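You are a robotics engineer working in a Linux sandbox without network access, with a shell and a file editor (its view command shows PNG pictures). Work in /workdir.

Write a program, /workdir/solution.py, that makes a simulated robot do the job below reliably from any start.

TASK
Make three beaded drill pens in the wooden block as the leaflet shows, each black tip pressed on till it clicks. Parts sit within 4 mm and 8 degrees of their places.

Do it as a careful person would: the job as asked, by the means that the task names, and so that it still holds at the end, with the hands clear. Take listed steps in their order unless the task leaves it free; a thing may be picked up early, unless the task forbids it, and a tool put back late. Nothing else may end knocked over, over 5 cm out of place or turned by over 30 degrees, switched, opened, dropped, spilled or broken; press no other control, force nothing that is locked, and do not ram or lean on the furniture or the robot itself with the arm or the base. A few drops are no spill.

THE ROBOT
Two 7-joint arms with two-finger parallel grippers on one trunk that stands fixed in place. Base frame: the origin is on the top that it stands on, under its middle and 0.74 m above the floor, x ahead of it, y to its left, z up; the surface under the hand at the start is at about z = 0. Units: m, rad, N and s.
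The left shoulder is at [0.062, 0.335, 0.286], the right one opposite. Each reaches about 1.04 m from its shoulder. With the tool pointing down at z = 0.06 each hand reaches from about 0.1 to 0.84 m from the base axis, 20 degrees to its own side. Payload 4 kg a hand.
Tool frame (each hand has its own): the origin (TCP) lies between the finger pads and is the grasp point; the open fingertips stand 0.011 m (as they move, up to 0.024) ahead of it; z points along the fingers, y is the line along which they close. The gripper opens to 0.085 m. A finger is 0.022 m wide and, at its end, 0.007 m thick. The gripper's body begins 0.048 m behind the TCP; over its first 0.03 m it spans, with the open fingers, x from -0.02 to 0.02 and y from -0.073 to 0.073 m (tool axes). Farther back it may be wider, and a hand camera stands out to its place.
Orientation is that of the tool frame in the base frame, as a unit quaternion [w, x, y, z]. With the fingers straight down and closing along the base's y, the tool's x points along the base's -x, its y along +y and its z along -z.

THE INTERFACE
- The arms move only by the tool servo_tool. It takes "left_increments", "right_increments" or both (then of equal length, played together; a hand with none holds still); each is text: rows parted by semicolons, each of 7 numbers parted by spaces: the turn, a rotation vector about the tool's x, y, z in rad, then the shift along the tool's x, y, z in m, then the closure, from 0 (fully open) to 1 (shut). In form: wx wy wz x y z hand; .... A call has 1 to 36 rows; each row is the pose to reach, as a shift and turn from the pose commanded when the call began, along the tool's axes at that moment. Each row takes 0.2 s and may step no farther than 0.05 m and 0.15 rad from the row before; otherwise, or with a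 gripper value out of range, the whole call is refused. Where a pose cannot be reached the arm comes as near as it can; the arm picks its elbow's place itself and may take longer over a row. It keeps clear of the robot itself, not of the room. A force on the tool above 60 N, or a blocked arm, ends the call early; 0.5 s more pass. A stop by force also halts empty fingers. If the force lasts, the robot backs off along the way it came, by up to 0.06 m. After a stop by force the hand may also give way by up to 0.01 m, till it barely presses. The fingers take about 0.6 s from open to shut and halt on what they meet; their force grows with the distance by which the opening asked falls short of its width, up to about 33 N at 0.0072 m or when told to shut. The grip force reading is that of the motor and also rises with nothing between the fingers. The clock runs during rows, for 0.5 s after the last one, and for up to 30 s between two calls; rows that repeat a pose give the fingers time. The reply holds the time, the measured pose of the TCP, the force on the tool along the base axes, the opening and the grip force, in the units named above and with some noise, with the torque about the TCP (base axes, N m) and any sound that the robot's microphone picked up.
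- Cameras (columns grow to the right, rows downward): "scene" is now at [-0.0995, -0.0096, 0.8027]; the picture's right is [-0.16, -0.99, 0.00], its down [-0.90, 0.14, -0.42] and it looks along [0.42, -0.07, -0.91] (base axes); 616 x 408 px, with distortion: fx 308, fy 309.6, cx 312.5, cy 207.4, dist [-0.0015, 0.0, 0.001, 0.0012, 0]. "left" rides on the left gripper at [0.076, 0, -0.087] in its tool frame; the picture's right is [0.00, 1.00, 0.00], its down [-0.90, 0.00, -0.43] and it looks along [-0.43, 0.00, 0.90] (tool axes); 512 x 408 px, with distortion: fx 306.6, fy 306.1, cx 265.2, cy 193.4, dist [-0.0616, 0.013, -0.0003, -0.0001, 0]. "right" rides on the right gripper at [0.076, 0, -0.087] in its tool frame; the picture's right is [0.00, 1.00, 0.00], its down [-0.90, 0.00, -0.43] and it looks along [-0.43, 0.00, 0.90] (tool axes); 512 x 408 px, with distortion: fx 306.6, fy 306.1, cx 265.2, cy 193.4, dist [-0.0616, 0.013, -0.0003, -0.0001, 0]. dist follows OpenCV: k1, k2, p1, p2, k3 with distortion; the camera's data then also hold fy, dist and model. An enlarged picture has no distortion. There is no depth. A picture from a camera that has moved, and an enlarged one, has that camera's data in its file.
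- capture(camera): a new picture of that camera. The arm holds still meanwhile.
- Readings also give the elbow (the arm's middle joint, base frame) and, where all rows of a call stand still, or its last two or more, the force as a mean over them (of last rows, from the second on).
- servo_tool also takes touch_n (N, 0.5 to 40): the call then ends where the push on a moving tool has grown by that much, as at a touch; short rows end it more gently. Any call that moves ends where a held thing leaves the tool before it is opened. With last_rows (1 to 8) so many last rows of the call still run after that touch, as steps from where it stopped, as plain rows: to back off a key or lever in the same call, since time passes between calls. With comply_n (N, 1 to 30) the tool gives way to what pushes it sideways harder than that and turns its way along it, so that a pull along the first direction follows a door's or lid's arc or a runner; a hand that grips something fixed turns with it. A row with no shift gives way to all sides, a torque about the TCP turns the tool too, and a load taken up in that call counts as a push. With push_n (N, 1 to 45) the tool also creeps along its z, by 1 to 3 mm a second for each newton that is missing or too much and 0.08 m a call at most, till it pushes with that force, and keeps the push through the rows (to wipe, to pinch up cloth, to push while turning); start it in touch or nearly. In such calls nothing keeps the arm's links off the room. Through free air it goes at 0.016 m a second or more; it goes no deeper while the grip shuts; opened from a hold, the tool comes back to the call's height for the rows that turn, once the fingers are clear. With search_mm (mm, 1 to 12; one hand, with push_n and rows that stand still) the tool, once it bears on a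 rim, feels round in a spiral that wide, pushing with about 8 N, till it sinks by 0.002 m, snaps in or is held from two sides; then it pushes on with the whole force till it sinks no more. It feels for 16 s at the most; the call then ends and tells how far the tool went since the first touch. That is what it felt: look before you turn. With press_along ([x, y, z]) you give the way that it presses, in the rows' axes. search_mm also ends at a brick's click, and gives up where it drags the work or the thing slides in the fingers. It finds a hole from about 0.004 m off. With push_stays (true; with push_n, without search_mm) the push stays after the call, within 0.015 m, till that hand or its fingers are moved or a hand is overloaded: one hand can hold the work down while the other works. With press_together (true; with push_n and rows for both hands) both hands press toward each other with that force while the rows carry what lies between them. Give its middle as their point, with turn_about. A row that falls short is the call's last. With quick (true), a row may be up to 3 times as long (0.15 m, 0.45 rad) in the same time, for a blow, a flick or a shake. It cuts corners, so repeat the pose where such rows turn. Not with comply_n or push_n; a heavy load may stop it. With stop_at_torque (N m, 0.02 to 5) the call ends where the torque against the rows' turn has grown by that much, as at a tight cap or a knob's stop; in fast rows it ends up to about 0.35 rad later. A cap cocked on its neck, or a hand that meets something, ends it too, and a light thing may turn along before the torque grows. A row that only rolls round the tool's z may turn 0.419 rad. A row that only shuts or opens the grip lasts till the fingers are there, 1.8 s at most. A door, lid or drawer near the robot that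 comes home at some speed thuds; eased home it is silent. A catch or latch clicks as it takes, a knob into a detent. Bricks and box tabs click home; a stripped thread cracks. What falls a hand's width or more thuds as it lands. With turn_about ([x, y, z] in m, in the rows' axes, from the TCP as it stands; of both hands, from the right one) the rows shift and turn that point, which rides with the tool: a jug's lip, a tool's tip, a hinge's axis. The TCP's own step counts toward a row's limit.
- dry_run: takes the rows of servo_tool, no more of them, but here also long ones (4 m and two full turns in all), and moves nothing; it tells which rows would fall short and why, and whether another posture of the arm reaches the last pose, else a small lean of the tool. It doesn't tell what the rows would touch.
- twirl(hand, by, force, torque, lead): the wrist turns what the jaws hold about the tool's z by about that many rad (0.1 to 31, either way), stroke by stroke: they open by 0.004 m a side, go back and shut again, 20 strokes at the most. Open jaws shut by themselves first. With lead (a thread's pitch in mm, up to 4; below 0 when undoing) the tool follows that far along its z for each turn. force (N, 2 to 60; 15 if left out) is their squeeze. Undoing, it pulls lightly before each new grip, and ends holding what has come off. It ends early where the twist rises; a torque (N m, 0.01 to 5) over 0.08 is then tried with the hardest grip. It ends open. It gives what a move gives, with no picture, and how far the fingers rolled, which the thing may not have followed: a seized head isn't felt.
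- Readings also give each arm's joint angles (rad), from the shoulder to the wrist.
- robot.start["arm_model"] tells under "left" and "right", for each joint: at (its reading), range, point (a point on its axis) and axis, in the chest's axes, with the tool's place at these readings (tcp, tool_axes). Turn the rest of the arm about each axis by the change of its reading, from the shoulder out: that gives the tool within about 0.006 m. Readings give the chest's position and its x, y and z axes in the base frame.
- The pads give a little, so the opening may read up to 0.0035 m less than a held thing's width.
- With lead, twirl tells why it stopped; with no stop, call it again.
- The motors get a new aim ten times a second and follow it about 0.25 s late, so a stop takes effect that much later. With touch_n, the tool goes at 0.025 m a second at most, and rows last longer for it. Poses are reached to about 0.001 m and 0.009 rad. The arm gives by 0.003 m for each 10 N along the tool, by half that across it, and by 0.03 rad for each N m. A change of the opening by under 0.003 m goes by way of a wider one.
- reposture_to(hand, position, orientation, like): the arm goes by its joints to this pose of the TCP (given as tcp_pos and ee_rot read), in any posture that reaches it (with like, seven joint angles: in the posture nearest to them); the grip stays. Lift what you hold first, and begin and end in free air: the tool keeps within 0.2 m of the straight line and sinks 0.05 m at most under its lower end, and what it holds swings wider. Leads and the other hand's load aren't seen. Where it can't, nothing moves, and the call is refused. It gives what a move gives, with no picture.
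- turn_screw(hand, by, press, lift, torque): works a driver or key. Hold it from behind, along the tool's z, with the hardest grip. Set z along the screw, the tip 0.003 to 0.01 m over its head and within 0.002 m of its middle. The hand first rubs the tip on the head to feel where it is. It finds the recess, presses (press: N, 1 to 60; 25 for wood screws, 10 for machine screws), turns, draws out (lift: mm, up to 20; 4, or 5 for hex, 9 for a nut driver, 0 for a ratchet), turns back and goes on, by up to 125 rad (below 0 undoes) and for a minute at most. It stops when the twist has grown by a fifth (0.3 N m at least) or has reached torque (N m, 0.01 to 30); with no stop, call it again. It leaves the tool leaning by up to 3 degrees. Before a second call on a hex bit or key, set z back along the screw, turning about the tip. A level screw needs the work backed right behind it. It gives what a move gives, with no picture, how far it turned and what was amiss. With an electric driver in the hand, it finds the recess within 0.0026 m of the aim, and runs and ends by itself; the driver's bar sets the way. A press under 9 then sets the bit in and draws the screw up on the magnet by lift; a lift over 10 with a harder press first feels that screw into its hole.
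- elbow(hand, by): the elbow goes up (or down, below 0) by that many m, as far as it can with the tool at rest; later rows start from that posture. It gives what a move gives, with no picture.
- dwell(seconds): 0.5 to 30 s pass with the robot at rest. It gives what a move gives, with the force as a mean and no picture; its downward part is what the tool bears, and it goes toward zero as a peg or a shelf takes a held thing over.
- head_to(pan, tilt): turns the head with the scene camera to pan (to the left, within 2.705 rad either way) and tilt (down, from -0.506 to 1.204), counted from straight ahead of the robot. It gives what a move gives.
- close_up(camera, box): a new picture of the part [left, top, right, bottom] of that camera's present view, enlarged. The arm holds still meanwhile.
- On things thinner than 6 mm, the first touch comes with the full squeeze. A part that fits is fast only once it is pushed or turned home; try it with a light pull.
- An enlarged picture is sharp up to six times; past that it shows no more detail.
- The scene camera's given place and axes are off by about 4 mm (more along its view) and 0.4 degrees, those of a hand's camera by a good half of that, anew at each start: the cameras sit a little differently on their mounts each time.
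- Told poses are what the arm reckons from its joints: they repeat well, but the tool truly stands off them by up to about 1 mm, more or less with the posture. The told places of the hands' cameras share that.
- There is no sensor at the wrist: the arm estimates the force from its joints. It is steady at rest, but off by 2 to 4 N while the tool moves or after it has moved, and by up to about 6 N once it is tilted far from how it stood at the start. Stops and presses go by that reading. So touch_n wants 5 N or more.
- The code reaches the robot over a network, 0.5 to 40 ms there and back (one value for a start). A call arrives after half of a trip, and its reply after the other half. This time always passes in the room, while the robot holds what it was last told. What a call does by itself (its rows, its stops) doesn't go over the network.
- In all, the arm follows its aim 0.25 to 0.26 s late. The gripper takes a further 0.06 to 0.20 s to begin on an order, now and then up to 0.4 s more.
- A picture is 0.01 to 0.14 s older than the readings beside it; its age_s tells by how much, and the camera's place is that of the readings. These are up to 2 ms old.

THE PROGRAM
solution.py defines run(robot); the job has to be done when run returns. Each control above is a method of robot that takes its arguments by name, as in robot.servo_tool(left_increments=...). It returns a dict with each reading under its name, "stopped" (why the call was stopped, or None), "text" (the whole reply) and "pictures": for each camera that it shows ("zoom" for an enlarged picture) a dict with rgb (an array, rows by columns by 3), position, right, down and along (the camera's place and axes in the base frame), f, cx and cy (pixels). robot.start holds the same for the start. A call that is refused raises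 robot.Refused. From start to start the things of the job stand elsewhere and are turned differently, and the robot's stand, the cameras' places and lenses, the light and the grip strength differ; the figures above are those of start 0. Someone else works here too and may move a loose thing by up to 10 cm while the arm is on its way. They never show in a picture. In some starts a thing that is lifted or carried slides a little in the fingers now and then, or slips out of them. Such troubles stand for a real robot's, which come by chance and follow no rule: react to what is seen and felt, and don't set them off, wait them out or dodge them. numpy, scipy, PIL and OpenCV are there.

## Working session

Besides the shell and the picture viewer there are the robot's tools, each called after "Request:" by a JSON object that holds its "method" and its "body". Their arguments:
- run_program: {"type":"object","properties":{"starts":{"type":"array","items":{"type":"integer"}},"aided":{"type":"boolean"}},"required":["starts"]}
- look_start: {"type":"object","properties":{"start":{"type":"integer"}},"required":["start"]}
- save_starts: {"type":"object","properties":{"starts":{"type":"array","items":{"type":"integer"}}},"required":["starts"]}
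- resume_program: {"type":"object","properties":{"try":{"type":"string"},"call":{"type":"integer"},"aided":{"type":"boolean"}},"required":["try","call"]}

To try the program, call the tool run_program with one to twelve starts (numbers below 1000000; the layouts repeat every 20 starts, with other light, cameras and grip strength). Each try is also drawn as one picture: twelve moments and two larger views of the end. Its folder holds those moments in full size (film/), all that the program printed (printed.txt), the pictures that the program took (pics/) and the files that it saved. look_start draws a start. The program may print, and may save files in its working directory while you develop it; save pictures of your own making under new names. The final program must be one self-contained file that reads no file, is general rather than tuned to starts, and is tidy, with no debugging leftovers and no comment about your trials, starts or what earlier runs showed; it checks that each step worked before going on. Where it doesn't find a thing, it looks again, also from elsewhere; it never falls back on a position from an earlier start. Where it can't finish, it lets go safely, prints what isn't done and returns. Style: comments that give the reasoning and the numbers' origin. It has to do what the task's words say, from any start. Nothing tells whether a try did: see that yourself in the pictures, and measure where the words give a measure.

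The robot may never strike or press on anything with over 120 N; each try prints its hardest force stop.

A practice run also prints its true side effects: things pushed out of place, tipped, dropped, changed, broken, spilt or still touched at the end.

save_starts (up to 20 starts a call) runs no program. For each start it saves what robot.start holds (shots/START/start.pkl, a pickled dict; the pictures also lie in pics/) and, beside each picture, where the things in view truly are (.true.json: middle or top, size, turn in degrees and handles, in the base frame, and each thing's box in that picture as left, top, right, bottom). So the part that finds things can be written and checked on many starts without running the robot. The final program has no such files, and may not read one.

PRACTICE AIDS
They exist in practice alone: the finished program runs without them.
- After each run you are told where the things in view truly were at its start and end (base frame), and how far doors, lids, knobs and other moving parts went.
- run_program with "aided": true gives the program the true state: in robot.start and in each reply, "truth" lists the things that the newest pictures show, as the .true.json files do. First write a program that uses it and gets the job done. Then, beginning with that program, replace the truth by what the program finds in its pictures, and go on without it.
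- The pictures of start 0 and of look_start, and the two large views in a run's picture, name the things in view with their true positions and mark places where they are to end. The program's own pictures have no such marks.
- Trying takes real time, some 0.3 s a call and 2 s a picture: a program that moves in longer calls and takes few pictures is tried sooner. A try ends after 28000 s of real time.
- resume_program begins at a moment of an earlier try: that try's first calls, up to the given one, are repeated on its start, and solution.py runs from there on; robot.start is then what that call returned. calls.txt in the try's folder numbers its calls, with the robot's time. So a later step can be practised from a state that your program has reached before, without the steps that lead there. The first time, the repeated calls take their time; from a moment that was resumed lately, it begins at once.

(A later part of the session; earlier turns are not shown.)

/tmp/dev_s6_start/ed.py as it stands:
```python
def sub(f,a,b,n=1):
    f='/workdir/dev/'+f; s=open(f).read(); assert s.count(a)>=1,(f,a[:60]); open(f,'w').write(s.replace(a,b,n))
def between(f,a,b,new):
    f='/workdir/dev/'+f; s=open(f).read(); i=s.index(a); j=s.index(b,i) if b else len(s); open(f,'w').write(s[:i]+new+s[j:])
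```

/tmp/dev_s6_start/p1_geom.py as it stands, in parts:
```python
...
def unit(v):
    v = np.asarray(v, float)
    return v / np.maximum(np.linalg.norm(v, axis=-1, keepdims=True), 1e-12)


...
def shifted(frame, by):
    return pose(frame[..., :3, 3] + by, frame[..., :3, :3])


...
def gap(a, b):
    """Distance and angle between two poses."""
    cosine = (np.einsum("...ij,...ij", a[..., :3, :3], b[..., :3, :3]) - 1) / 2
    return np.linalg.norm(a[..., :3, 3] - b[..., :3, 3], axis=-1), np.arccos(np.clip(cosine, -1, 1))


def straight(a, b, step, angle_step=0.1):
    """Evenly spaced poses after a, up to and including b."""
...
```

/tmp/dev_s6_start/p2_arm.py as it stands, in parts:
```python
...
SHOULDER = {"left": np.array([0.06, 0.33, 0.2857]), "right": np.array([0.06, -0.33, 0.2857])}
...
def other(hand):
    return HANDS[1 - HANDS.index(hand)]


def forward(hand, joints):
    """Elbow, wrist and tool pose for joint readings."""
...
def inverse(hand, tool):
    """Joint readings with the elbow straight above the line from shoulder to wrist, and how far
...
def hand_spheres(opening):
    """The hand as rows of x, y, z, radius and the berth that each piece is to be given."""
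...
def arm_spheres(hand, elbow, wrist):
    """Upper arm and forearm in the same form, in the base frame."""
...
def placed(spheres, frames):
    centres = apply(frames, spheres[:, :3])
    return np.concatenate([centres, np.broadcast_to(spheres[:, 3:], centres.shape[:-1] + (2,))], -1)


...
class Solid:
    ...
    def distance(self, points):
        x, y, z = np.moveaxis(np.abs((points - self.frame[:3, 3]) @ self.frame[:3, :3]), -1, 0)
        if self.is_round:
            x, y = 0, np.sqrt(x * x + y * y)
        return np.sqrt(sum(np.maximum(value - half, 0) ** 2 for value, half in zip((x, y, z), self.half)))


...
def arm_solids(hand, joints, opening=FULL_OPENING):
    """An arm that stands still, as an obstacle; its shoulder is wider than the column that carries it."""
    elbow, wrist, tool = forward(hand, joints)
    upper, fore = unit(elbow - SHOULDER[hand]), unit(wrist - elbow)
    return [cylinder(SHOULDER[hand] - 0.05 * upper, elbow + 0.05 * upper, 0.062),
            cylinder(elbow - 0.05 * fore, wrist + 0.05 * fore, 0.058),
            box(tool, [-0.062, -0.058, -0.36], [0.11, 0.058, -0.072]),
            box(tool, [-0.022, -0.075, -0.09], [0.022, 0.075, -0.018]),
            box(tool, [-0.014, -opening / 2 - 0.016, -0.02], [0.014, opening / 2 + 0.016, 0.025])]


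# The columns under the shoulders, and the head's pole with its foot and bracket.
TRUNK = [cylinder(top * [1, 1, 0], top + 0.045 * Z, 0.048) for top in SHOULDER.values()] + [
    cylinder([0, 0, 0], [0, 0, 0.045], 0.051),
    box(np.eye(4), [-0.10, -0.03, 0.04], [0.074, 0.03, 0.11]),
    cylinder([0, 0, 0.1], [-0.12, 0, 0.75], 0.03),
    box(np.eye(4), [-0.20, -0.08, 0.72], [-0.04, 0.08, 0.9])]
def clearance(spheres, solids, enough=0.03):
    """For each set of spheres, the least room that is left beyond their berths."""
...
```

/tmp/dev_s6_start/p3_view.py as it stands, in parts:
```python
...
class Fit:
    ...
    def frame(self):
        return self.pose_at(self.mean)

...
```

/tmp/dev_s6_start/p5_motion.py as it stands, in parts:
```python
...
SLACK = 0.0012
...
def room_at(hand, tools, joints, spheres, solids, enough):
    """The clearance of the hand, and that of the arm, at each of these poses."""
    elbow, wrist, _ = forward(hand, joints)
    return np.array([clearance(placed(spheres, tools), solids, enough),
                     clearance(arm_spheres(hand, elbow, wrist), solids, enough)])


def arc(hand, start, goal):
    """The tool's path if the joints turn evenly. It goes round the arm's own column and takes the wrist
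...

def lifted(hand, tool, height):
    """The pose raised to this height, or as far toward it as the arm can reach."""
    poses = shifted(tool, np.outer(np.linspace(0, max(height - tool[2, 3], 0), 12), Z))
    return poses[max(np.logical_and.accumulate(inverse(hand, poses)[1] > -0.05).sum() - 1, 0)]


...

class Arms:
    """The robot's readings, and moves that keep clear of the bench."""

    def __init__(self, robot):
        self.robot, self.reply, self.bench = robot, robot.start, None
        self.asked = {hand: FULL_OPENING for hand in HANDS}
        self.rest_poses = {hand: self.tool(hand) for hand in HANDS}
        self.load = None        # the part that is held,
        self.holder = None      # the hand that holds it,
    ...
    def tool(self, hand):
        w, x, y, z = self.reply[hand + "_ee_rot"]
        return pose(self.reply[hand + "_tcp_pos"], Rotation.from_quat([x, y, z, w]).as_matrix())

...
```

```bash
cd /workdir; sed -n 301,600p dev/p8_job.py; cat dev/q_trace.py dev/lg.py dev/ed.py
```

```text
        self.arms = Arms(robot)
        self.scout = Scout(self.arms)
        self.hand = None        # the working hand
        self.troubled = False   # whether it may still hold something, or have moved things

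    @property
    def bench(self):
        return self.arms.bench

    def reach_for(self, colour, pen):
        """Bring a hand before a part of this colour and measure it from there: the closing line then lies
        across the line of sight, so the part is centred between the pads however far off it truly is."""
        arms, scout = self.arms, self.scout
        for _ in range(6):
            parts = sorted(scout.find(colour), key=lambda part: part.position[1] if part.shape is BARREL
                           else -part.score - part.upright)
            parts.sort(key=lambda part: part.score < MEASURED)
            part, plan = next(((part, plan) for part in parts for plan in [plan_for(arms, part, pen)] if plan),
                              (parts[0], None))
            for _ in range(3):
                if plan:
                    self.hand = plan.hand
                    arms.bring(plan.hand, standoff(plan.pick), plan.opening)
                else:
                    self.hand = scout.look_at(part.position, 0.17)
                if self.hand is None:
                    raise Trouble(f"the {part.name} is out of reach")
                was_upright = part.upright
                if not scout.inspect(self.hand, part):
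                    break
                again = plan and part.upright == was_upright and first_plan(arms, part, [plan.goal], inertia=2)
                plan = again or plan_for(arms, part, pen)
                if plan is None and self.slide(part):
                    break
                plan = plan or plan_for(arms, part, pen, finger_gap=FINGER_GAP / 2)
                if plan is None:
                    raise Trouble(f"there is no room to take hold of the {part.name}")
                distance, angle = gap(arms.tool(self.hand), standoff(plan.pick))
                if plan.hand == self.hand and distance < 0.015 and angle < 0.45:
                    return part, plan
        raise Trouble(f"the {colour} part is never where it was seen")

    def slide(self, part):
        """Draw a part out of its corner; tell whether there was a way to."""
        arms, way = self.arms, slide_for(self.arms, part)
        if way:
            self.hand, tool, opening, shift = way
            arms.bring(self.hand, standoff(tool), opening)
            part.score = 0.5
            for goal in (tool, shifted(tool, shift)):
                if arms.line(self.hand, goal, 0.003, touch_n=TOUCH):
                    raise Trouble(f"the fingers met something beside the {part.name}")
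            part.frame = shifted(part.frame, shift * (1 - FINGER_GAP / SLIDE))
            arms.line(self.hand, standoff(shifted(tool, shift * (1 - FINGER_GAP / SLIDE)), 0.002))
            arms.line(self.hand, standoff(arms.tool(self.hand)), 0.01)
        return bool(way)

    def grasp(self, pick, width, opening):
        """From the standoff, go in along the fingers and shut them."""
        arms, hand = self.arms, self.hand
        arms.line(hand, standoff(pick, 0.035))
        if abs(arms.opening(hand) - opening) > 0.0015:
            arms.set_opening(hand, opening)
        if arms.line(hand, pick, 0.004, touch_n=TOUCH):
            raise Trouble("the fingers met something on their way to the part")
        arms.settle(hand, pick)
        arms.set_opening(hand, width - SQUEEZE)
        if not arms.grips(hand) or not -0.0036 < arms.opening(hand) - width < 0.0025:
            raise Trouble(f"the fingers shut on {arms.opening(hand) * 1000:.0f} mm, not on the part")

    def pick_up(self, part, plan):
        arms, hand = self.arms, self.hand
        part.score = 0.5        # from here on it may be pushed or dropped
        self.grasp(plan.pick, plan.width, plan.opening)
        arms.load, arms.holder, arms.hold = part, hand, np.linalg.inv(arms.tool(hand)) @ part.frame
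        arms.hold[1, 3] = 0
        self.bench.loose.remove(part)
        stopped = arms.line(hand, shifted(arms.tool(hand), 0.04 * Z), 0.01)
        if stopped:
            raise Trouble(f"lifting the {part.name}: {stopped}")

    def carry(self, goal, width):
        """Bring the held part above the handiest of the goal's spots, and tell which that is."""
        arms, hand = self.arms, self.hand
        arms.rest(other(hand))
        solids = arms.obstacles(hand)
        tools, costs, joints = placings(hand, goal, arms.hold, width, solids, SLACK)
        costs += 0.25 * np.abs(joints - inverse(hand, arms.tool(hand))[0]).max(-1)
        for i in np.argsort(costs)[:np.isfinite(costs).sum()]:
            above = shifted(tools[i], goal.rise * Z)
            if route(hand, arms.tool(hand), above, arms.outline(hand), solids):
                arms.travel(hand, above)
                arms.settle(hand, above)
                return tools[i] @ arms.hold
        raise Trouble(f"the {arms.load.name} can't be brought to its place as it is held")

    def aim(self, goal, width):
        """Carry the part above a spot and measure the hold there; tell the spot and the camera that watches.
        If the part has slid, the hand must stand otherwise than planned, so its way is chosen anew."""
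        for _ in range(3):
            spot, hold = self.carry(goal, width), self.arms.hold
            camera = self.scout.watcher()
            if camera and not self.scout.measure_hold(camera) and goal.pen is not None:
                raise Trouble(f"the {self.arms.load.name} doesn't show between the fingers")
            distance, angle = gap(hold, self.arms.hold)
            if distance < 0.005 and angle < 0.15:
                break
        return spot, camera or self.hand

    def lower(self, spot, goal):
        """Line the part up above the spot and lower it gently; tell how far above the spot it stopped."""
        arms, hand = self.arms, self.hand
        tool = spot @ np.linalg.inv(arms.hold)
        above = shifted(tool, (goal.rise - 0.008) * Z)
        arms.line(hand, above)
        arms.settle(hand, above)
        arms.line(hand, shifted(tool, (LET_FALL + goal.fall) * Z), 0.0025, touch_n=TOUCH)
        return arms.tool(hand)[2, 3] - tool[2, 3]

    def release(self, width):
        arms, hand = self.arms, self.hand
        arms.load = None
        arms.set_opening(hand, max(arms.opening(hand), width) + 2 * RELEASE_GAP)
        back = standoff(arms.tool(hand))
        arms.line(hand, back, 0.01)
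        arms.line(hand, back)

    def set_down(self, goal, width):
        part, (spot, _) = self.arms.load, self.aim(goal, width)
        self.lower(spot, goal)
        self.release(width)
        part.frame = spot
        self.bench.loose.append(part)
        self.arms.rest(other(self.hand))

    def press(self, clicks):
        """Push straight down till the tip clicks; tell whether it did. That takes about 10 N over the last
        4 mm. The arm gives way sideways as it pushes, so each small step aims at the same line again."""
        arms, hand = self.arms, self.hand
        start = arms.tool(hand)
        for _ in range(16):
            sunk = start[2, 3] - arms.tool(hand)[2, 3]
            if arms.clicks > clicks or sunk > 0.010 or arms.force(hand)[2] > PRESS_LIMIT:
                break
            arms.line(hand, shifted(start, -(sunk + 0.0015) * Z))
        if arms.clicks == clicks:
            arms.line(hand, shifted(arms.tool(hand), 0.0004 * max(arms.force(hand)[2], 0) * Z))     # ease off
        return arms.clicks > clicks

    def thread(self, goal, planned, camera):
        """Lower the held part onto the pen, and tell where its seat is as this camera sees it. If it stops
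        on the rim, it is lifted and tried a little nearer or farther: that is what a picture tells worst."""
        arms, hand, scout, clicks = self.arms, self.hand, self.scout, self.arms.clicks
        for nudge in (0, 0.0012, -0.0012, 0.0024, -0.0024):
            move = scout.measure_pen(camera, goal.pen)
            if move is None and not nudge:
                raise Trouble("the pen isn't where it was")
            if move is None:        # the part has stuck and taken the pen up with it: straight down again
                self.lower(shifted(arms.load_frame(), -goal.rise * Z), goal)
                break
            seat = shifted(planned, apply(move, [goal.mouth])[0] - goal.mouth)
            sight = unit((seat[:3, 3] - scout.eyes.lens(camera).position) * [1, 1, 0])
            short = self.lower(shifted(seat, nudge * sight), goal)
            if goal.shape is TIP:
                arms.set_opening(hand, 0)
                self.press(clicks)
                short = arms.load_frame()[2, 3] - seat[2, 3]
            if arms.clicks > clicks or short < goal.entry - 0.003 or not arms.grips(hand):
                break
            arms.line(hand, shifted(arms.tool(hand), (goal.rise - short) * Z), 0.005)
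            scout.measure_hold(camera)
        else:
            raise Trouble(f"the {arms.load.name} doesn't go on")
        return seat

    def correct(self, part, seat, pen, clicks):
        """Take hold again of a part on a pen, turn it and push it to its seat; tell which camera can see it
        then. It is never lifted: a tip that is halfway on would take the pen with it."""
        arms, goal = self.arms, Goal(part.shape, seat, pen)
        plan = first_plan(arms, part, [goal], hands=[self.hand], inertia=2)
        if plan:
            arms.bring(plan.hand, standoff(plan.pick), plan.opening)
            self.grasp(plan.pick, plan.width, plan.opening)
            home = seat @ np.linalg.inv(part.frame) @ plan.pick
            arms.line(plan.hand, shifted(home, max(plan.pick[2, 3] - home[2, 3], 0) * Z), touch_n=2 * TOUCH)
            arms.line(plan.hand, home, 0.0025, touch_n=TOUCH)
            if part.shape is TIP:
                self.press(clicks)
            self.release(plan.width)
        return plan and plan.hand

    def put_on_pen(self, goal, width):
        """Thread the part and look at it. If it hangs above its seat or is turned, that is put right."""
        arms, part, clicks = self.arms, self.arms.load, self.arms.clicks
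        planned, camera = self.aim(goal, width)
        seat = self.thread(goal, planned, camera)
        self.release(width)
        for last in (False, False, False, True):
            seen = self.scout.look_on_pen(camera, part.shape, seat)
            if seen is None:
                raise Trouble(f"the {part.name} isn't on its pen")
            rise, yaw = seen
            part.frame = pose(seat[:3, 3] + rise * Z, turn(Z, yaw) @ seat[:3, :3])
            unclicked = part.shape is TIP and arms.clicks == clicks
            if rise < 0.0025 and abs(yaw) < 0.09 and not unclicked:
                break
            camera = not last and self.correct(part, seat, goal.pen, clicks)
            if not camera:
                print(f"Not sure that the {part.name} on pen {goal.pen + 1} sits as it should.")
                break
        part.frame = self.bench.seat(goal.pen, part.shape) @ pose(rotation=turn(Z, yaw))
        self.bench.pens[goal.pen].append(part)
        arms.rest(other(self.hand))

    def let_go(self):
        """After trouble: set down what the hand still holds, and draw it back open."""
        arms, hand, part = self.arms, self.hand, self.arms.load
        if part and arms.grips(hand):
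            try:
                spots = standing_spots(self.bench, part) + lying_spots(self.bench, part)
                return self.set_down(Goal(part.shape, spots), arms.opening(hand))
            except Trouble as trouble:
                print(f"Then {trouble}.")
        if hand and not arms.rests(hand):
            self.release(0.01)

    def add(self, pen, colour):
        """Put a part of this colour on the pen; tell whether it is there now."""
        for _ in range(TRIES):
            try:
                if self.troubled:
                    self.let_go()
                    self.scout.survey()
                    self.troubled = False
                part, plan = self.reach_for(colour, pen)
                self.pick_up(part, plan)
                if plan.goal.pen is None:
                    self.set_down(plan.goal, plan.width)
                else:
                    self.put_on_pen(plan.goal, plan.width)
                    return True
            except Hopeless:
                raise
            except Trouble as trouble:
                print(f"Pen {pen + 1}, {colour} {SHAPE_OF[colour].kind}: {trouble}.")
                self.troubled = True
        return False

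    def make_pens(self):
        """Follow the leaflet step by step. A pen that lacks a part gets none of those that go above it."""
        self.scout.get_bearings()
        for done, step in enumerate(STEPS):
            for pen, colour in enumerate(step):
                if len(self.bench.pens[pen]) == done:
                    self.add(pen, colour)

    def withdraw(self):
        if self.troubled:
            self.let_go()
        self.arms.rest_both()


def run(robot):
    job = Job(robot)
    for stage in (job.make_pens, job.withdraw):
        try:
            stage()
        except Trouble as trouble:
            print(f"Stopped: {trouble}.")
    for pen in range(3):
        lacking = [step[pen] for step in STEPS[len(job.bench.pens[pen]) if job.bench else 0:]]
        if lacking:
            print(f"Not done: pen {pen + 1} from the left lacks its",
                  ", ".join(f"{colour} {SHAPE_OF[colour].kind}" for colour in lacking))


# ---- development tracer (never part of the final program) ----
import sys as _sys, time as _time, pickle as _pickle, os as _os, traceback as _tb
from PIL import Image as _Image
np.set_printoptions(precision=1, suppress=True, linewidth=200)
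_T = dict(f=None, n=0, job=None, fits=[], truth=None)
def _log(*a):
    j = _T['job']; print('%6.1f' % (j.arms.reply.get('clock', 0) if j else 0), *a, file=_T['f'], flush=True)
def _mname(m):
    for s, n in ((BARREL, 'barrel'), (GRIP, 'grip'), (TALL_BEAD, 'tall'), (WIDE_BEAD, 'wide'), (TIP, 'tip')):
        if m is s.model: return n
    return 'board' if m is BOARD_MODEL else 'bench' if m is BENCH_MODEL else 'block' if m is BLOCK_MODEL else 'other'
_best_fit = best_fit
def best_fit(fits, views, blurs, cover=(), draws=300):
    fit = _best_fit(fits, views, blurs, cover, draws)
    fr = _sys._getframe(1); names = []
    while fr and len(names) < 4: names.append(fr.f_code.co_name); fr = fr.f_back
    if 'sightings' not in names and 'notice' not in names:
        who = [n for n in names if n not in ('judged', 'identify', 'refit')][0]; v = views[-1]; im = v.rgb.copy()
        p, _, w = fit.model.seen(fit.frame, v, cover)
        for u in v.project(p): cv2.circle(im, (int(round(u[0])), int(round(u[1]))), 1, (0, 255, 0), -1)
        _T['n'] += 1; _Image.fromarray(im).save('f%03d_%s.jpg' % (_T['n'], who), quality=90)
        o = fit.mean * fit.spread
        _log('   fit#%d %s %s n=%d score %.2f' % (_T['n'], who, _mname(fit.model), len(fits), fit.score), 'mm', o[:3] * 1000, 'deg', np.degrees(o[3:]))
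        j = _T['job']
        if _T.get('keep') and len(views) == 1:
            _T['fits'].append(dict(n=_T['n'], who=who, png=cv2.imencode('.png', v.rgb)[1], cam=(v.told, v.frame, v.focal, v.centre, v.distortion), shape=_mname(fit.model), guess=fit.guess, frame=fit.frame, score=fit.score,
                hand=j.hand, tool=j.hand and j.arms.tool(j.hand), opening=j.hand and j.arms.opening(j.hand), hold=j.arms.hold, load=j.arms.load and j.arms.load.colour, bench=j.bench and j.bench.frame,
                pens=j.bench and [[(q.colour, q.frame) for q in pen] for pen in j.bench.pens], truth=_T['truth']))
    return fit
_call = Arms.call
def _traced_call(self, control, **a):
    r = _call(self, control, **a); _T['truth'] = r.get('truth', _T['truth']); _T['calls'] = _T.get('calls', 0) + 1
    h = a.get('hand') or ('left' if 'left_increments' in a else 'right')
    extra = [l for l in r['text'].split('\n') if any(k in l.lower() for k in ('heard',))]
    if r.get('stopped') or extra or ('touch_n' in a and np.abs(self.force(h)).max() > 5) or control == 'reposture_to':
        _log('   call', _T['calls'], control, h[0], {k: v for k, v in a.items() if k.endswith('_n')}, 'stop:', r.get('stopped'), 'z %.1f' % (self.tool(h)[2, 3] * 1000), 'F', self.force(h), 'w %.1f' % (self.opening(h) * 1000), *extra)
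    return r
Arms.call = _traced_call
def _wrap(owner, name, show):
    f = getattr(owner, name) if isinstance(owner, type) else globals()[name]
    def g(*a, **k):
        t = _time.process_time()
        try: r = f(*a, **k)
        except Trouble as e:
            if not getattr(e, 'told', 0): _log('!! TROUBLE in', name, '-', e, '(call %d)' % _T['calls']); e.told = 1
            raise
        s = show(r, *a)
        if s is not None: _log(name, s, '[%.0fs cpu]' % (_time.process_time() - t) if _time.process_time() - t > 2 else '')
        return r
    setattr(owner, name, g) if isinstance(owner, type) else globals().__setitem__(name, g)
def _p(p): return '%s%s%s:%.2f' % (p.colour[:3], (p.position * 1000).round().astype(int).tolist(), '' if p.upright else 'L', p.score)
def _pl(pl): return pl and '%s cost %.1f tilt %.0f w%.0f %s' % (pl.hand, pl.cost, np.degrees(tilt_of(pl.pick)), pl.width * 1000, 'LAY' if pl.goal.pen is None else '')
_wrap(None, 'plan_for', lambda r, a, p, pen: '%s -> %s' % (_p(p), _pl(r)))
_wrap(None, 'notice', lambda r, v, b, k: ' '.join(_p(p) for p in b.loose).replace(', ', ','))
_wrap(None, 'camera_correction', lambda r, *a: '%.2f %s' % (r[1], r[0][:3, 3] * 1000))
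_wrap(Scout, 'inspect', lambda r, s, h, p: _T.setdefault('seen', []).append((r, p.colour, p.frame)) or '%s %s%s' % (r, _p(p), '' if p.upright else ' slope %.0f' % np.degrees(np.arcsin(p.axis[2]))))
_wrap(Scout, 'look_on_pen', lambda r, *a: r and 'rise %.1f yaw %.1f' % (r[0] * 1000, np.degrees(r[1])) or 'None')
_wrap(Job, 'press', lambda r, j, *a: '%s F %s z %.1f' % (r, j.arms.force(j.hand), j.arms.tool(j.hand)[2, 3] * 1000))
_wrap(Scout, 'look_at', lambda r, s, p, *a: '%s %s' % (r, p * 1000))
_wrap(Job, 'correct', lambda r, *a: '%s' % r)
_wrap(Job, 'slide', lambda r, j, p: '%s %s' % (r, _p(p)))
_wrap(Job, 'reach_for', lambda r, *a: _pl(r[1]))
_wrap(Job, 'grasp', lambda r, j, *a: 'w %.1f N %.0f' % (j.arms.opening(j.hand) * 1000, j.arms.reply[j.hand + '_grip_force']))
_wrap(Job, 'carry', lambda r, j, *a: 'tilt %.0f' % np.degrees(tilt_of(j.arms.tool(j.hand))))
_wrap(Job, 'lower', lambda r, *a: 'short %.1f' % (r * 1000))
_wrap(Job, 'add', lambda r, j, pen, c: '===== pen %d %s %s (call %d)' % (pen, c, r, _T['calls']))
for _n in ('pick_up', 'put_on_pen', 'set_down', 'let_go', 'make_pens'): _wrap(Job, _n, lambda *a: None)
_init = Job.__init__
def _traced_init(self, robot): _init(self, robot); _T['job'] = self
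Job.__init__ = _traced_init
_run = run
def run(robot):
    _T['f'] = open('trace.txt', 'w'); _T['keep'] = True; t = _time.time()
    try: _run(robot)
    except Exception: _log(_tb.format_exc()); print(_tb.format_exc()[-700:])
    finally:
        _log('END real %.0f' % (_time.time() - t)); _pickle.dump(_T['fits'], open('fits.pkl', 'wb')); _pickle.dump(_T.get('seen'), open('seen.pkl', 'wb'))
# helpers for logs that experiment runs saved
import pickle,glob,json,time,sys
for f in sorted(glob.glob('/workdir/dev/p[0-8]*.py')): exec(open(f).read())
from PIL import Image
np.set_printoptions(precision=3, suppress=True, linewidth=170)
def log(r): return pickle.load(open((glob.glob(f'/workdir/runs/{r}/log.pkl') or sorted(glob.glob(f'/workdir/runs/{r}*/log.pkl')))[-1],'rb'))
def sheet(ims,cols=3,w=512,out='/tmp/a.png',tags=None):
    h=max(int(w*im.shape[0]/im.shape[1]) for im in ims); rows=-(-len(ims)//cols); W=np.zeros((rows*h,cols*w,3),np.uint8)
    for i,im in enumerate(ims):
        if im.ndim==2: im=np.dstack([im]*3)
        im=cv2.resize(np.ascontiguousarray(im).astype(np.uint8),(w,int(w*im.shape[0]/im.shape[1])),interpolation=cv2.INTER_AREA if w<im.shape[1] else cv2.INTER_CUBIC)
        if tags: cv2.putText(im,str(tags[i]),(3,13),0,0.45,(255,0,0),1)
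        W[i//cols*h:i//cols*h+im.shape[0],i%cols*w:i%cols*w+w]=im
    Image.fromarray(W).save(out)
def overlay(view,items,cover=(),im=None,col=(0,255,0)):
    im=view.rgb.copy() if im is None else im
    for m,f in items:
        p,_,w=m.seen(f,view,cover)
        for u in view.project(p): cv2.circle(im,(int(round(u[0])),int(round(u[1]))),1,col,-1)
    return im
STARTS=(1,2,3,4,5,7,8,12,13,18)
CAL=pickle.load(open('/workdir/dev/cal.pkl','rb'))
def fits_of(run): return {f['n']:f for f in pickle.load(open(glob.glob(f'/workdir/runs/{run}/fits.pkl')[0],'rb'))}
def view_of(f):
    told,frame,focal,centre,dist=f['cam']
    v=View(dict(rgb=cv2.imdecode(f['png'],1),right=told[:3,0],down=told[:3,1],along=told[:3,2],position=told[:3,3],f=focal[0],fy=focal[1],cx=centre[0],cy=centre[1],dist=dist)); v.frame=frame; return v
def sub(f,a,b,n=1):
    f='/workdir/dev/'+f; s=open(f).read(); assert s.count(a)>=1,(f,a[:60]); open(f,'w').write(s.replace(a,b,n))
def between(f,a,b,new):
    f='/workdir/dev/'+f; s=open(f).read(); i=s.index(a); j=s.index(b,i) if b else len(s); open(f,'w').write(s[:i]+new+s[j:])
```

```bash
cd /workdir; cat dev/off.py dev/tplan.py; ls runs | tail -20; grep -n -i "meet\|out of reach" runs/016_start22/calls.txt | head -10 | cut -c1-400
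```

```text
# offline stand-in for the robot, to exercise the planner on the true layouts
exec(open('/workdir/dev/lg.py').read())
class Fake:
    Refused=KeyError
    def __init__(s,n): s.start=pickle.load(open(f'/workdir/shots/{n}/start.pkl','rb'))
def setq(arms,h,T):
    r=dict(arms.reply); r[h+'_tcp_pos']=T[:3,3]; r[h+'_ee_rot']=Rotation.from_matrix(T[:3,:3]).as_quat()[[3,0,1,2]]; r[h+'_joint angles']=inverse(h,T)[0]; arms.reply=r
def truth_parts(things):
    out=[]
    for t in things:
        c=t['name'].split()[0]
        if c not in SHAPE_OF or 'tilt' not in t: continue
        if c=='silver': R=frame_along(-X,Z) if t['tilt']>45 else np.eye(3)
        elif t['tilt'] in (0,180): R=turn(Z,np.radians(t['yaw']+90*(c=='black')))
        else:
            a=np.radians(min(t['tilt'],180-t['tilt'])); R=frame_along(np.sin(a)*(Y if c=='lilac' and a<1.4 else X)+np.cos(a)*Z,Z)@turn(Z,SHAPE_OF[c].period/2)
        out.append(Part(c,pose(t['centre'],R)))
    return out
def world(n):
    things=json.load(open(f'/workdir/shots/{n}/pics/000_scene.true.json'))['things']
    b=things[0]['centre']; F=pose([b[0]+0.029,b[1]-0.280,0])
    arms=Arms(Fake(n)); fb=find_block(View(arms.reply['pictures']['scene']),BENCH_MODEL); fl=find_leaflet(View(arms.reply['pictures']['scene']),fb.frame)
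    if gap(fb.frame,F)[0]>0.012 or fl.score<0.4: print('!! bench',fb.score,(fb.frame-F)[:3,3],fl.score)
    arms.bench=Bench(F,F,F@np.linalg.inv(fb.frame)@fl.frame,truth_parts(things))
    for c,f in pickle.load(open('/workdir/dev/odd.pkl','rb')).get(n,[]):
        arms.bench.loose=[p for p in arms.bench.loose if gap(p.frame,f)[0]>0.01]+[Part(c,f)]
    arms.rest_poses={h:shifted(REST[h],F[1,3]*Y) for h in HANDS}
    for h in HANDS: setq(arms,h,arms.rest_poses[h])
    return arms
exec(open('/workdir/dev/off.py').read())
EXTRA={3:[('black',pose([0.203,-0.367,0.00675],frame_along([-0.793,0.609,0],Z)@turn(Z,0.45)))],4:[('black',pose([0.2,-0.037,0.00675],frame_along([-0.6,0.8,0],Z)@turn(Z,1.2)))],
       13:[('lilac',pose([0.122,0.42,0.017]))],7:[('black',pose([0.488,-0.2,0.00675],frame_along([1,0.1,0],Z)@turn(Z,0.2)))],0:[('black',pose([0.4,-0.1,0.01575],frame_along([0,1,0],Z)@turn(Z,2.2)))]}
for n in (map(int,sys.argv[1:]) if len(sys.argv)>1 else range(20)):
    arms=world(n); b=arms.bench; t0=time.time(); out=[]
    b.loose+=[Part(c,f) for c,f in EXTRA.get(n,[])]
    for step in STEPS:
        for pen in (0,1,2):
            c=step[pen]; sh=SHAPE_OF[c]; ps=[p for p in b.loose if p.colour==c]
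            if ps:
                p=min(ps,key=lambda p:p.position[1])
                for k in range(5):
                    t1=time.time(); pl=plan_for(arms,p,pen); t1=time.time()-t1
                    if pl is None and k<2:
                        t2=time.time(); w=slide_for(arms,p)
                        if w: out.append(f'SLIDE {c} {w[0]} z{w[1][2,3]*1000:.0f} t{np.degrees(tilt_of(w[1])):.0f} {(w[3]*1000).round()} {t1:.0f}+{time.time()-t2:.0f}s'); p.frame=shifted(p.frame,w[3]*0.86); continue
                    if pl is None: out.append(f'NO {c} {(b.local(BOARD,p.position)*1000).round()} {p.axis[2]:.1f} {t1:.0f}s'); break
                    h=pl.hand; setq(arms,other(h),arms.rest_poses[other(h)]); hold=np.linalg.inv(pl.pick)@p.frame; S=arms.obstacles(h,p)
                    W,cs,js=placings(h,pl.goal,hold,pl.width,S); T=W[np.argmin(cs+0.25*abs(js-inverse(h,pl.pick)[0]).max(-1))]
                    ok=route(h,shifted(pl.pick,0.04*Z),shifted(T,pl.goal.rise*Z),np.vstack([hand_spheres(pl.width),sh.spheres(hold)]),S)
                    if sh is BARREL:
                        setq(arms,h,shifted(T,pl.goal.rise*Z)); arms.reply[h+'_gripper_width']=0.003; arms.load,arms.holder,arms.hold=p,h,hold; b.loose.remove(p); fr=arms.load_frame(); sw=np.cross(T[:3,1],fr[:3,2])
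                        vs=viewpoints(arms,apply(fr,[-0.05*Z])[0],0.21,hands=[other(h)],across=sw); o=other(h)
                        v=next((t for _,t in vs[:24:2] if route(o,arms.rest_poses[o],t,hand_spheres(0.03),arms.obstacles(o,resting=True))),None)
                        out.append('NOWATCH%d'%len(vs) if v is None else '<%.1f>'%abs(v[:3,:3]@CAMERA_LOOKS@sw)); arms.load=None; b.loose.append(p)
                    setq(arms,h,standoff(T))
                    if not route(h,standoff(T),arms.rest_poses[h],hand_spheres(0.03),S): out.append('NOREST')
                    if sh is BARREL or tilt_of(pl.pick)>0.3 or tilt_of(T)>0.3 or not ok or pl.cost>5 or pl.goal.pen is None:
                        m=apply(hold,[[0,0,np.mean([q for q in sh.stretches if q[0]==pl.width][0][1:])]])[0]
                        out.append(f'{c[:3]} {h[0]} {pl.cost:.1f} {"w%.0f "%(pl.width*1000) if sh is BARREL else ""}t{np.degrees(tilt_of(pl.pick)):.0f}/{np.degrees(tilt_of(T)):.0f} ({m[0]*1000:.0f},{(fingertips(pl.width)-m[2])*1000:.0f})'+(' ->LAY' if pl.goal.pen is None else '')+('' if ok else ' NOROUTE')+(f' {t1:.0f}s' if t1>3 else ''))
                    if pl.goal.pen is not None: break
                    p.frame=T@hold
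                b.loose.remove(p)
            b.pens[pen].append(Part(c,b.seat(pen,sh)))
    print(n,'%.0fs'%(time.time()-t0),'; '.join(out),flush=True)
015_start5
015_start8
016_start22
016_start23
016_start24
016_start26
016_start27
016_start29
016_start32
016_start33
016_start35
016_start38
017_start22
018_start22
019_start22
020_start26
021_start38
022_start2
023_start2
024_start2
```

```bash
cd /workdir; ls runs/016_start22 | grep -v jpg; head -c 1500 runs/016_start22/calls.txt; grep -v "fit#" runs/016_start22/trace.txt | head -60 | cut -c1-220
```

```text
calls.txt
film
film.png
fits.pkl
pics
printed.txt
seen.pkl
solution.py
trace.txt
1 6.9 s servo_tool
2 12.0 s servo_tool
3 12.1 s close_up
4 12.1 s close_up
5 12.3 s close_up
6 12.4 s close_up
7 15.8 s servo_tool
8 16.6 s servo_tool
9 17.3 s servo_tool
10 18.0 s servo_tool
11 18.0 s capture
12 22.3 s servo_tool
13 22.3 s capture
14 22.3 s close_up
15 22.3 s close_up
16 22.3 s close_up
17 22.3 s close_up
18 22.4 s close_up
19 22.4 s close_up
20 22.4 s close_up
21 22.4 s close_up
22 22.4 s close_up
23 47.5 s servo_tool
24 49.0 s servo_tool
25 49.7 s servo_tool
26 50.4 s servo_tool
27 50.4 s close_up
28 51.6 s servo_tool
29 54.0 s servo_tool
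30 54.7 s servo_tool
31 55.6 s servo_tool
32 57.1 s servo_tool
33 58.3 s servo_tool
34 65.1 s reposture_to
35 66.8 s servo_tool
36 67.6 s servo_tool
37 68.4 s servo_tool
38 69.1 s servo_tool
39 72.1 s servo_tool
40 72.8 s servo_tool
41 73.5 s servo_tool
42 74.2 s servo_tool
43 74.2 s close_up
44 74.4 s capture
45 75.3 s servo_tool
46 76.0 s servo_tool
47 76.7 s servo_tool
48 77.4 s servo_tool
49 81.3 s servo_tool
50 82.6 s servo_tool
51 84.1 s servo_tool
52 84.8 s servo_tool
53 84.8 s close_up
54 88.0 s servo_tool
55 97.3 s servo_tool
56 98.0 s servo_tool
57 98.9 s servo_tool
58 99.6 s servo_tool
59 99.6 s close_up
60 100.7 s servo_tool
61 103.0 s servo_tool
62 103.7 s servo_tool
63 104.4 s servo_tool
64 105.1 s servo_tool
65 106.2 s servo_tool
66 107.7 s servo_tool
67 108.8 s servo_tool
68 109.5 s servo_tool
69 110.3 s servo_tool
70 111.0 s servo_tool
71 111.7 s servo_tool
72 112.4 s servo_tool
73 113.1 s servo_tool
74 1  12.0 camera_correction 0.74 [ 1.3 -0.5 -3.7] 
  12.0 camera_correction 0.75 [ 0.   0.7 -1.5] 
  18.0 look_at right [245.2 148.1  49. ] 
  22.3 notice lil[328,404,26]:0.76 lil[388,417,26]:0.73 lil[368,297,26]:0.69 bla[320,-239,21]:0.57 bla[325,-72,21]:0.53 red[383,78,16]:0.53 bla[175,-270,12]:0.49 sil[237,425,34]L:0.46 sil[236,305,34]L:0.43 sil[236,365,34
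  22.3 plan_for sil[236, 305, 34]L:0.43 -> right cost 5.2 tilt 28 w3  
  50.4 inspect True sil[236, 304, 34]L:1.00 slope 0 
  50.4 reach_for right cost 4.5 tilt 28 w3  
  55.6 grasp w 2.7 N 29 
  65.1    call 34 reposture_to r {} stop: None z 330.1 F [ 1.2 -1.  -0.3] w 2.7
  69.1 carry tilt 70 
  74.2 look_at left [265.  210.4  76.6] 
  81.3 lower short 0.9 
  84.8 look_on_pen rise 0.1 yaw 0.0 
  88.0 add ===== pen 0 silver True (call 54) 
  88.0 plan_for sil[236, 365, 34]L:0.43 -> right cost 1.5 tilt 10 w3 LAY [5s cpu]
  99.6 inspect True sil[236, 364, 34]L:1.00 slope 0 
  99.6 reach_for right cost 1.3 tilt 10 w3 LAY [5s cpu]
 106.2 grasp w 2.7 N 29 
 111.0 carry tilt 10 
 111.0 look_at None [286.2 304.9  63.7] 
 116.2 lower short 1.0 
 119.6 plan_for sil[236, 305, 34]L:0.50 -> right cost 4.5 tilt 28 w3  
 123.7    call 79 reposture_to r {} stop: None z 90.6 F [ 0.7 -0.5  0.7] w 9.9
 127.0 inspect True sil[237, 305, 34]L:1.00 slope 0 
 127.0 reach_for right cost 4.5 tilt 28 w3  
 133.6 grasp w 2.7 N 28 
 143.2    call 93 reposture_to r {} stop: None z 329.8 F [ 1.8  0.  -0.5] w 2.7
 146.8 carry tilt 70 
 152.7 look_at left [264.8 144.9  76.9] 
 152.7 !! TROUBLE in put_on_pen - the pen isn't where it was (call 103)
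 166.7 carry tilt 22 
 166.7 look_at None [219.9 305.   64.1] 
 171.8 lower short 2.1 
 180.8 notice lil[307,364,26]:0.74 lil[348,257,26]:0.69 lil[366,378,26]:0.67 bla[309,-113,21]:0.57 bla[310,-282,12]:0.56 red[365,39,16]:0.47 ora[313,3,15]:0.45 sil[279,313,16]L:0.45 pur[351,152,16]:0.43 gre[384,-13,16]:0
 180.8 plan_for sil[279, 313, 16]L:0.45 -> right cost 3.0 tilt 3 w3 LAY [3s cpu]
 217.6 inspect True sil[257, 304, 16]L:1.00 slope -5 
 222.0 inspect True sil[259, 305, 16]L:1.00 slope -6 
 222.0 reach_for right cost 4.0 tilt 2 w3 LAY [6s cpu]
 229.7 grasp w 2.4 N 28 
 234.2 carry tilt 5 
 234.2 look_at None [198.6 299.2  64.1] 
 239.6 lower short 1.0 
 243.0 plan_for sil[249, 300, 34]L:0.50 -> right cost 3.8 tilt 10 w3  
 251.0 inspect True sil[262, 302, 34]L:1.00 slope 0 
 251.0 reach_for right cost 3.2 tilt 10 w3  
 257.9 grasp w 2.7 N 28 
 269.5 carry tilt 80 
 276.7    call 173 reposture_to l {} stop: None z 220.3 F [-0.5  1.1 -2.1] w 29.6
 279.7 look_at left [226.4  53.8  76.7] 
 286.7 lower short 1.5 
 290.2 look_on_pen rise -0.2 yaw 0.0 
 296.6 add ===== pen 1 silver True (call 189) [72s cpu]
 296.6 plan_for sil[222, 393, 16]L:0.38 -> right cost 8.0 tilt 17 w3 LAY [5s cpu]
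 308.2    call 191 reposture_to r {} stop: None z 180.1 F [-0.4 -0.2 -0.5] w 11.9
 311.6 inspect True sil[217, 384, 25]L:1.00 slope -14 
 311.6 reach_for right cost 5.2 tilt 17 w3 LAY [6s cpu]
 319.5 grasp w 2.4 N 28 
 321.9 !! TROUBLE in carry - the right arm finds no free way (call 204)
 325.1 carry tilt 27 
 325.1 look_at None [265.  360.5  63.7] 
```

```bash
cd /workdir; for r in 017_start22 018_start22 019_start22 020_start26 021_start38; do echo "== $r"; head -c 2500 runs/$r/printed.txt; done
```

```text
== 017_start22
left [0.3274, 0.6991, 0.3586] [0.002, 1.0, 0.004, 0.003] [-0.902, 0.342, 0.073, 1.274, -0.031, 1.527, 0.967] [0.1429, 0.4441, 0.682] [0.5, 0.2, -2.0] 0.0296
right [0.1968, 0.2976, 0.1959] [-0.172, 0.97, -0.029, 0.168] [1.442, 0.651, -0.108, 1.426, 0.569, 0.778, -1.929] [0.098, -0.0779, 0.6209] [0.4, -1.6, 1.5] 0.0027
== 018_start22
left [0.3274, 0.6991, 0.3586] [0.002, 1.0, 0.004, 0.003] [-0.902, 0.342, 0.073, 1.274, -0.031, 1.527, 0.969] [0.1429, 0.4441, 0.682] [-0.3, 0.6, -1.9] 0.0296
right [0.2767, 0.1319, 0.3297] [-0.244, 0.74, -0.344, -0.525] [0.515, 0.585, -0.021, 1.698, -1.199, 1.468, -0.852] [0.265, -0.2199, 0.6369] [1.8, 0.0, -0.5] 0.0027
== 019_start22
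['right hand out of reach, approached as far as the arm can: row 4 (row 4: the arm would meet the other arm; short by 0.031 m and 0.0 rad)', "right joints allow a turn about the tool's z of: [0.0, -1.396]"] None ['stopped', 'text', 'clock', 'right hand out of reach, approached as far as the arm can', "right joints allow a turn about the tool's z of", 'chest position', 'chest axes', 'head pan, tilt', 'pictures', 'arm_model']
left [0.3274, 0.6991, 0.3586] [-0.902, 0.342, 0.073, 1.274, -0.031, 1.527, 0.967] 0.0296
right [0.1968, 0.2976, 0.1959] [1.442, 0.651, -0.108, 1.426, 0.569, 0.778, -1.929] 0.0027
{'stopped': None, 'text': 'every row is in reach', 'every row is in reach': '', 'pictures': {}}
== 020_start26
['right hand out of reach, approached as far as the arm can: row 2 (row 2: the arm would meet the other arm; short by 0.004 m and 0.0 rad)', "right joints allow a turn about the tool's z of: [0.0, -1.222]"] None ['stopped', 'text', 'clock', 'right hand out of reach, approached as far as the arm can', "right joints allow a turn about the tool's z of", 'chest position', 'chest axes', 'head pan, tilt', 'pictures', 'arm_model']
left [0.3297, 0.7029, 0.3596] [1.719, -0.407, 2.457, 1.269, 0.25, 1.553, 0.775] 0.0853
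right [0.2001, 0.3017, 0.1445] [1.494, 0.799, 0.148, 1.215, 0.04, 0.935, -1.442] 0.0027
{'stopped': None, 'text': 'right hand would fall short: row 1, 2, 3 (row 1: the arm would meet the other arm; short by 0.03 m and 0.0 rad; another posture of the arm reaches the last pose)', 'right hand would fall short': 'row 1, 2, 3 (row 1: the arm would meet the other arm; short by 0.03 m and 0.0 rad; another posture of the arm reaches the last pose)', 'pictures': {}}
== 021_start38
['right hand out of reach, approached as far as the arm can: row 23 (row 23: the arm would meet the other arm; short by 0.025 m and 0.0 rad)', "right joints allow a turn about the tool's z of: [0.0, -0.524]"] None ['stopped', 'text', 'clock', 'right hand out of reach, approached as far as the arm can', "right joints allow a turn about the tool's z of", 'chest position', 'chest axes', 'head pan, tilt', 'pictures', 'arm_model']
left [0.3316, 0.6453, 0.3626] [-0.717, 0.243, 0.192, 1.401, -0.045, 1.499, 0.908] 0.0301
right [0.1869, 0.2958, 0.2361] [1.705, 0.607, 0.391, 1.37, -0.017, 0.822, -1.461] 0.0121
{'stopped': None, 'text': 'every row is in reach', 'every row is in reach': '', 'pictures': {}}
```

```bash
cd /workdir; cat > /tmp/g.py <<'E'
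exec(open('/workdir/dev/lg.py').read())
D=[([-0.902, 0.342, 0.073, 1.274, -0.031, 1.527, 0.967],[1.442, 0.651, -0.108, 1.426, 0.569, 0.778, -1.929],0.0027,[0.1968, 0.2976, 0.1959]),
([1.719, -0.407, 2.457, 1.269, 0.25, 1.553, 0.775],[1.494, 0.799, 0.148, 1.215, 0.04, 0.935, -1.442],0.0027,[0.2001, 0.3017, 0.1445]),
([-0.717, 0.243, 0.192, 1.401, -0.045, 1.499, 0.908],[1.705, 0.607, 0.391, 1.37, -0.017, 0.822, -1.461],0.0121,[0.1869, 0.2958, 0.2361])]
for ql,qr,w,p in D:
    e,wr,T=forward('right',np.array(qr)); print('model tool err',(T[:3,3]-p)*1000); T[:3,3]=p
    S=arm_solids('left',np.array(ql))+TRUNK
    for name,sp in (('hand',placed(hand_spheres(w),T)),('arm',arm_spheres('right',e,wr))):
        d=np.array([s.distance(sp[:,:3])-sp[:,3]-sp[:,4] for s in S]); i,j=np.unravel_index(d.argmin(),d.shape)
        print(name,'solid',i,'room %.1f'%(d.min()*1000),(hand_spheres(w)[j]*1000) if name=='hand' else j, 'by solid',(d.min(1)*1000).round()[:7])
E
python /tmp/g.py
```

```text
model tool err [ 1.589  1.262 -0.48 ]
hand solid 0 room 0.0 [ -36.    0. -101.   26.    4.] by solid [  0. 216. 340. 318. 327.  14. 457.]
arm solid 6 room 39.0 0 by solid [ 49. 185. 409. 410. 436.  99.  39.]
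model tool err [ 0.178 -1.02   1.684]
hand solid 0 room 2.4 [ -36.    0. -101.   26.    4.] by solid [  2. 244. 341. 314. 324.  20. 503.]
arm solid 0 room 33.4 8 by solid [ 33. 204. 354. 350. 373.  72.  38.]
model tool err [ 0.764 -3.878  2.813]
hand solid 0 room -0.3 [ -36.    0. -101.   26.    4.] by solid [ -0. 161. 281. 266. 280.  14. 468.]
arm solid 6 room 39.9 0 by solid [ 48. 129. 361. 368. 402. 149.  40.]
```

```bash
cd /workdir; cat > /tmp/e1.py <<'E'
exec(open('/workdir/dev/ed.py').read())
sub('p2_arm.py','''    """An arm that stands still, as an obstacle; its shoulder is wider than the column that carries it."""''',
'''    """An arm that stands still, as an obstacle. The upper arm is drawn as wide as its shoulder and the
    15 mm or so at which the robot itself stops the other hand."""''')
sub('p2_arm.py','elbow + 0.05 * upper, 0.062)','elbow + 0.05 * upper, 0.068)')
sub('p2_arm.py','top + 0.045 * Z, 0.048)','top + 0.045 * Z, 0.053)')
between('p5_motion.py','def lifted(','class Arms:','''def lifted(hand, tool, height, spheres, solids):
    """The pose raised to this height, or as far toward it as the arm can go. Straight up is the hand's way
    out of wherever it is, unless the other arm hangs over it: then it backs away from that arm as it rises."""
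    rises, best = np.linspace(0, max(height - tool[2, 3], 0), 12), tool
    away = unit((tool[:3, 3] - SHOULDER[other(hand)]) * [1, 1, 0])
    tall = [solid for solid in solids if solid.frame[2, 3] + solid.extent[2] > 0.25]
    for slant in (0, 0.3, 0.6, 1) if rises[-1] else ():
        poses = shifted(tool, np.outer(rises, Z + slant * away))
        room = clearance(placed(spheres, poses), solids if slant else tall, 0.001)
        free = room > min(room[0], 0.001) - 0.0005
        top = poses[max(np.logical_and.accumulate(free & (inverse(hand, poses)[1] > -0.05)).sum() - 1, 0)]
        best = top if top[2, 3] > best[2, 3] else best
        if free.all():
            break
    return best


def route(hand, start, goal, spheres, solids, lowest=0):
    """Rows that go up, across and down, at the lowest height that leaves room; None if none does. The arm
    follows late and so cuts corners: the middle of a long way needs up to 18 mm more than its ends."""
    best, most = None, 0.3
    for height in (0, 0.07, 0.10, 0.14, 0.18, 0.22, 0.27, 0.33, 0.40):
        first, last = (lifted(hand, end, max(height, lowest), spheres, solids) for end in (start, goal))
        across = arc(hand, first, last)
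        corners = [start, first, *across, last, goal]
        legs = [straight(a, b, 0.014) for a, b in zip(corners, corners[1:])]
        fine = np.concatenate(legs)
        away = np.minimum(gap(fine, start)[0], np.linalg.norm((fine - goal)[:, :2, 3], axis=-1))
        by_hand, by_arm = room_at(hand, fine, inverse(hand, fine)[0], spheres, solids, 0.02) + SLACK
        share = min((by_hand / (0.0005 + np.minimum(0.2 * away, 0.018)))[len(legs[0]):].min(),
                    1 + by_arm.min() / ARM_EXCESS)
        if share > most:
            up, down = (straight(a, b, 0.035) if gap(a, b)[0] > 0 else np.empty((0, 4, 4))
                        for a, b in ((start, first), (last, goal)))
            best, most = (up, across, down), share + 0.1
        if share > 1:
            break
    return best


''')
E
python /tmp/e1.py; sed -n 1,20p dev/p5_motion.py >/dev/null; grep -n "0.019" dev/p*.py
```

```text
(no output)
```

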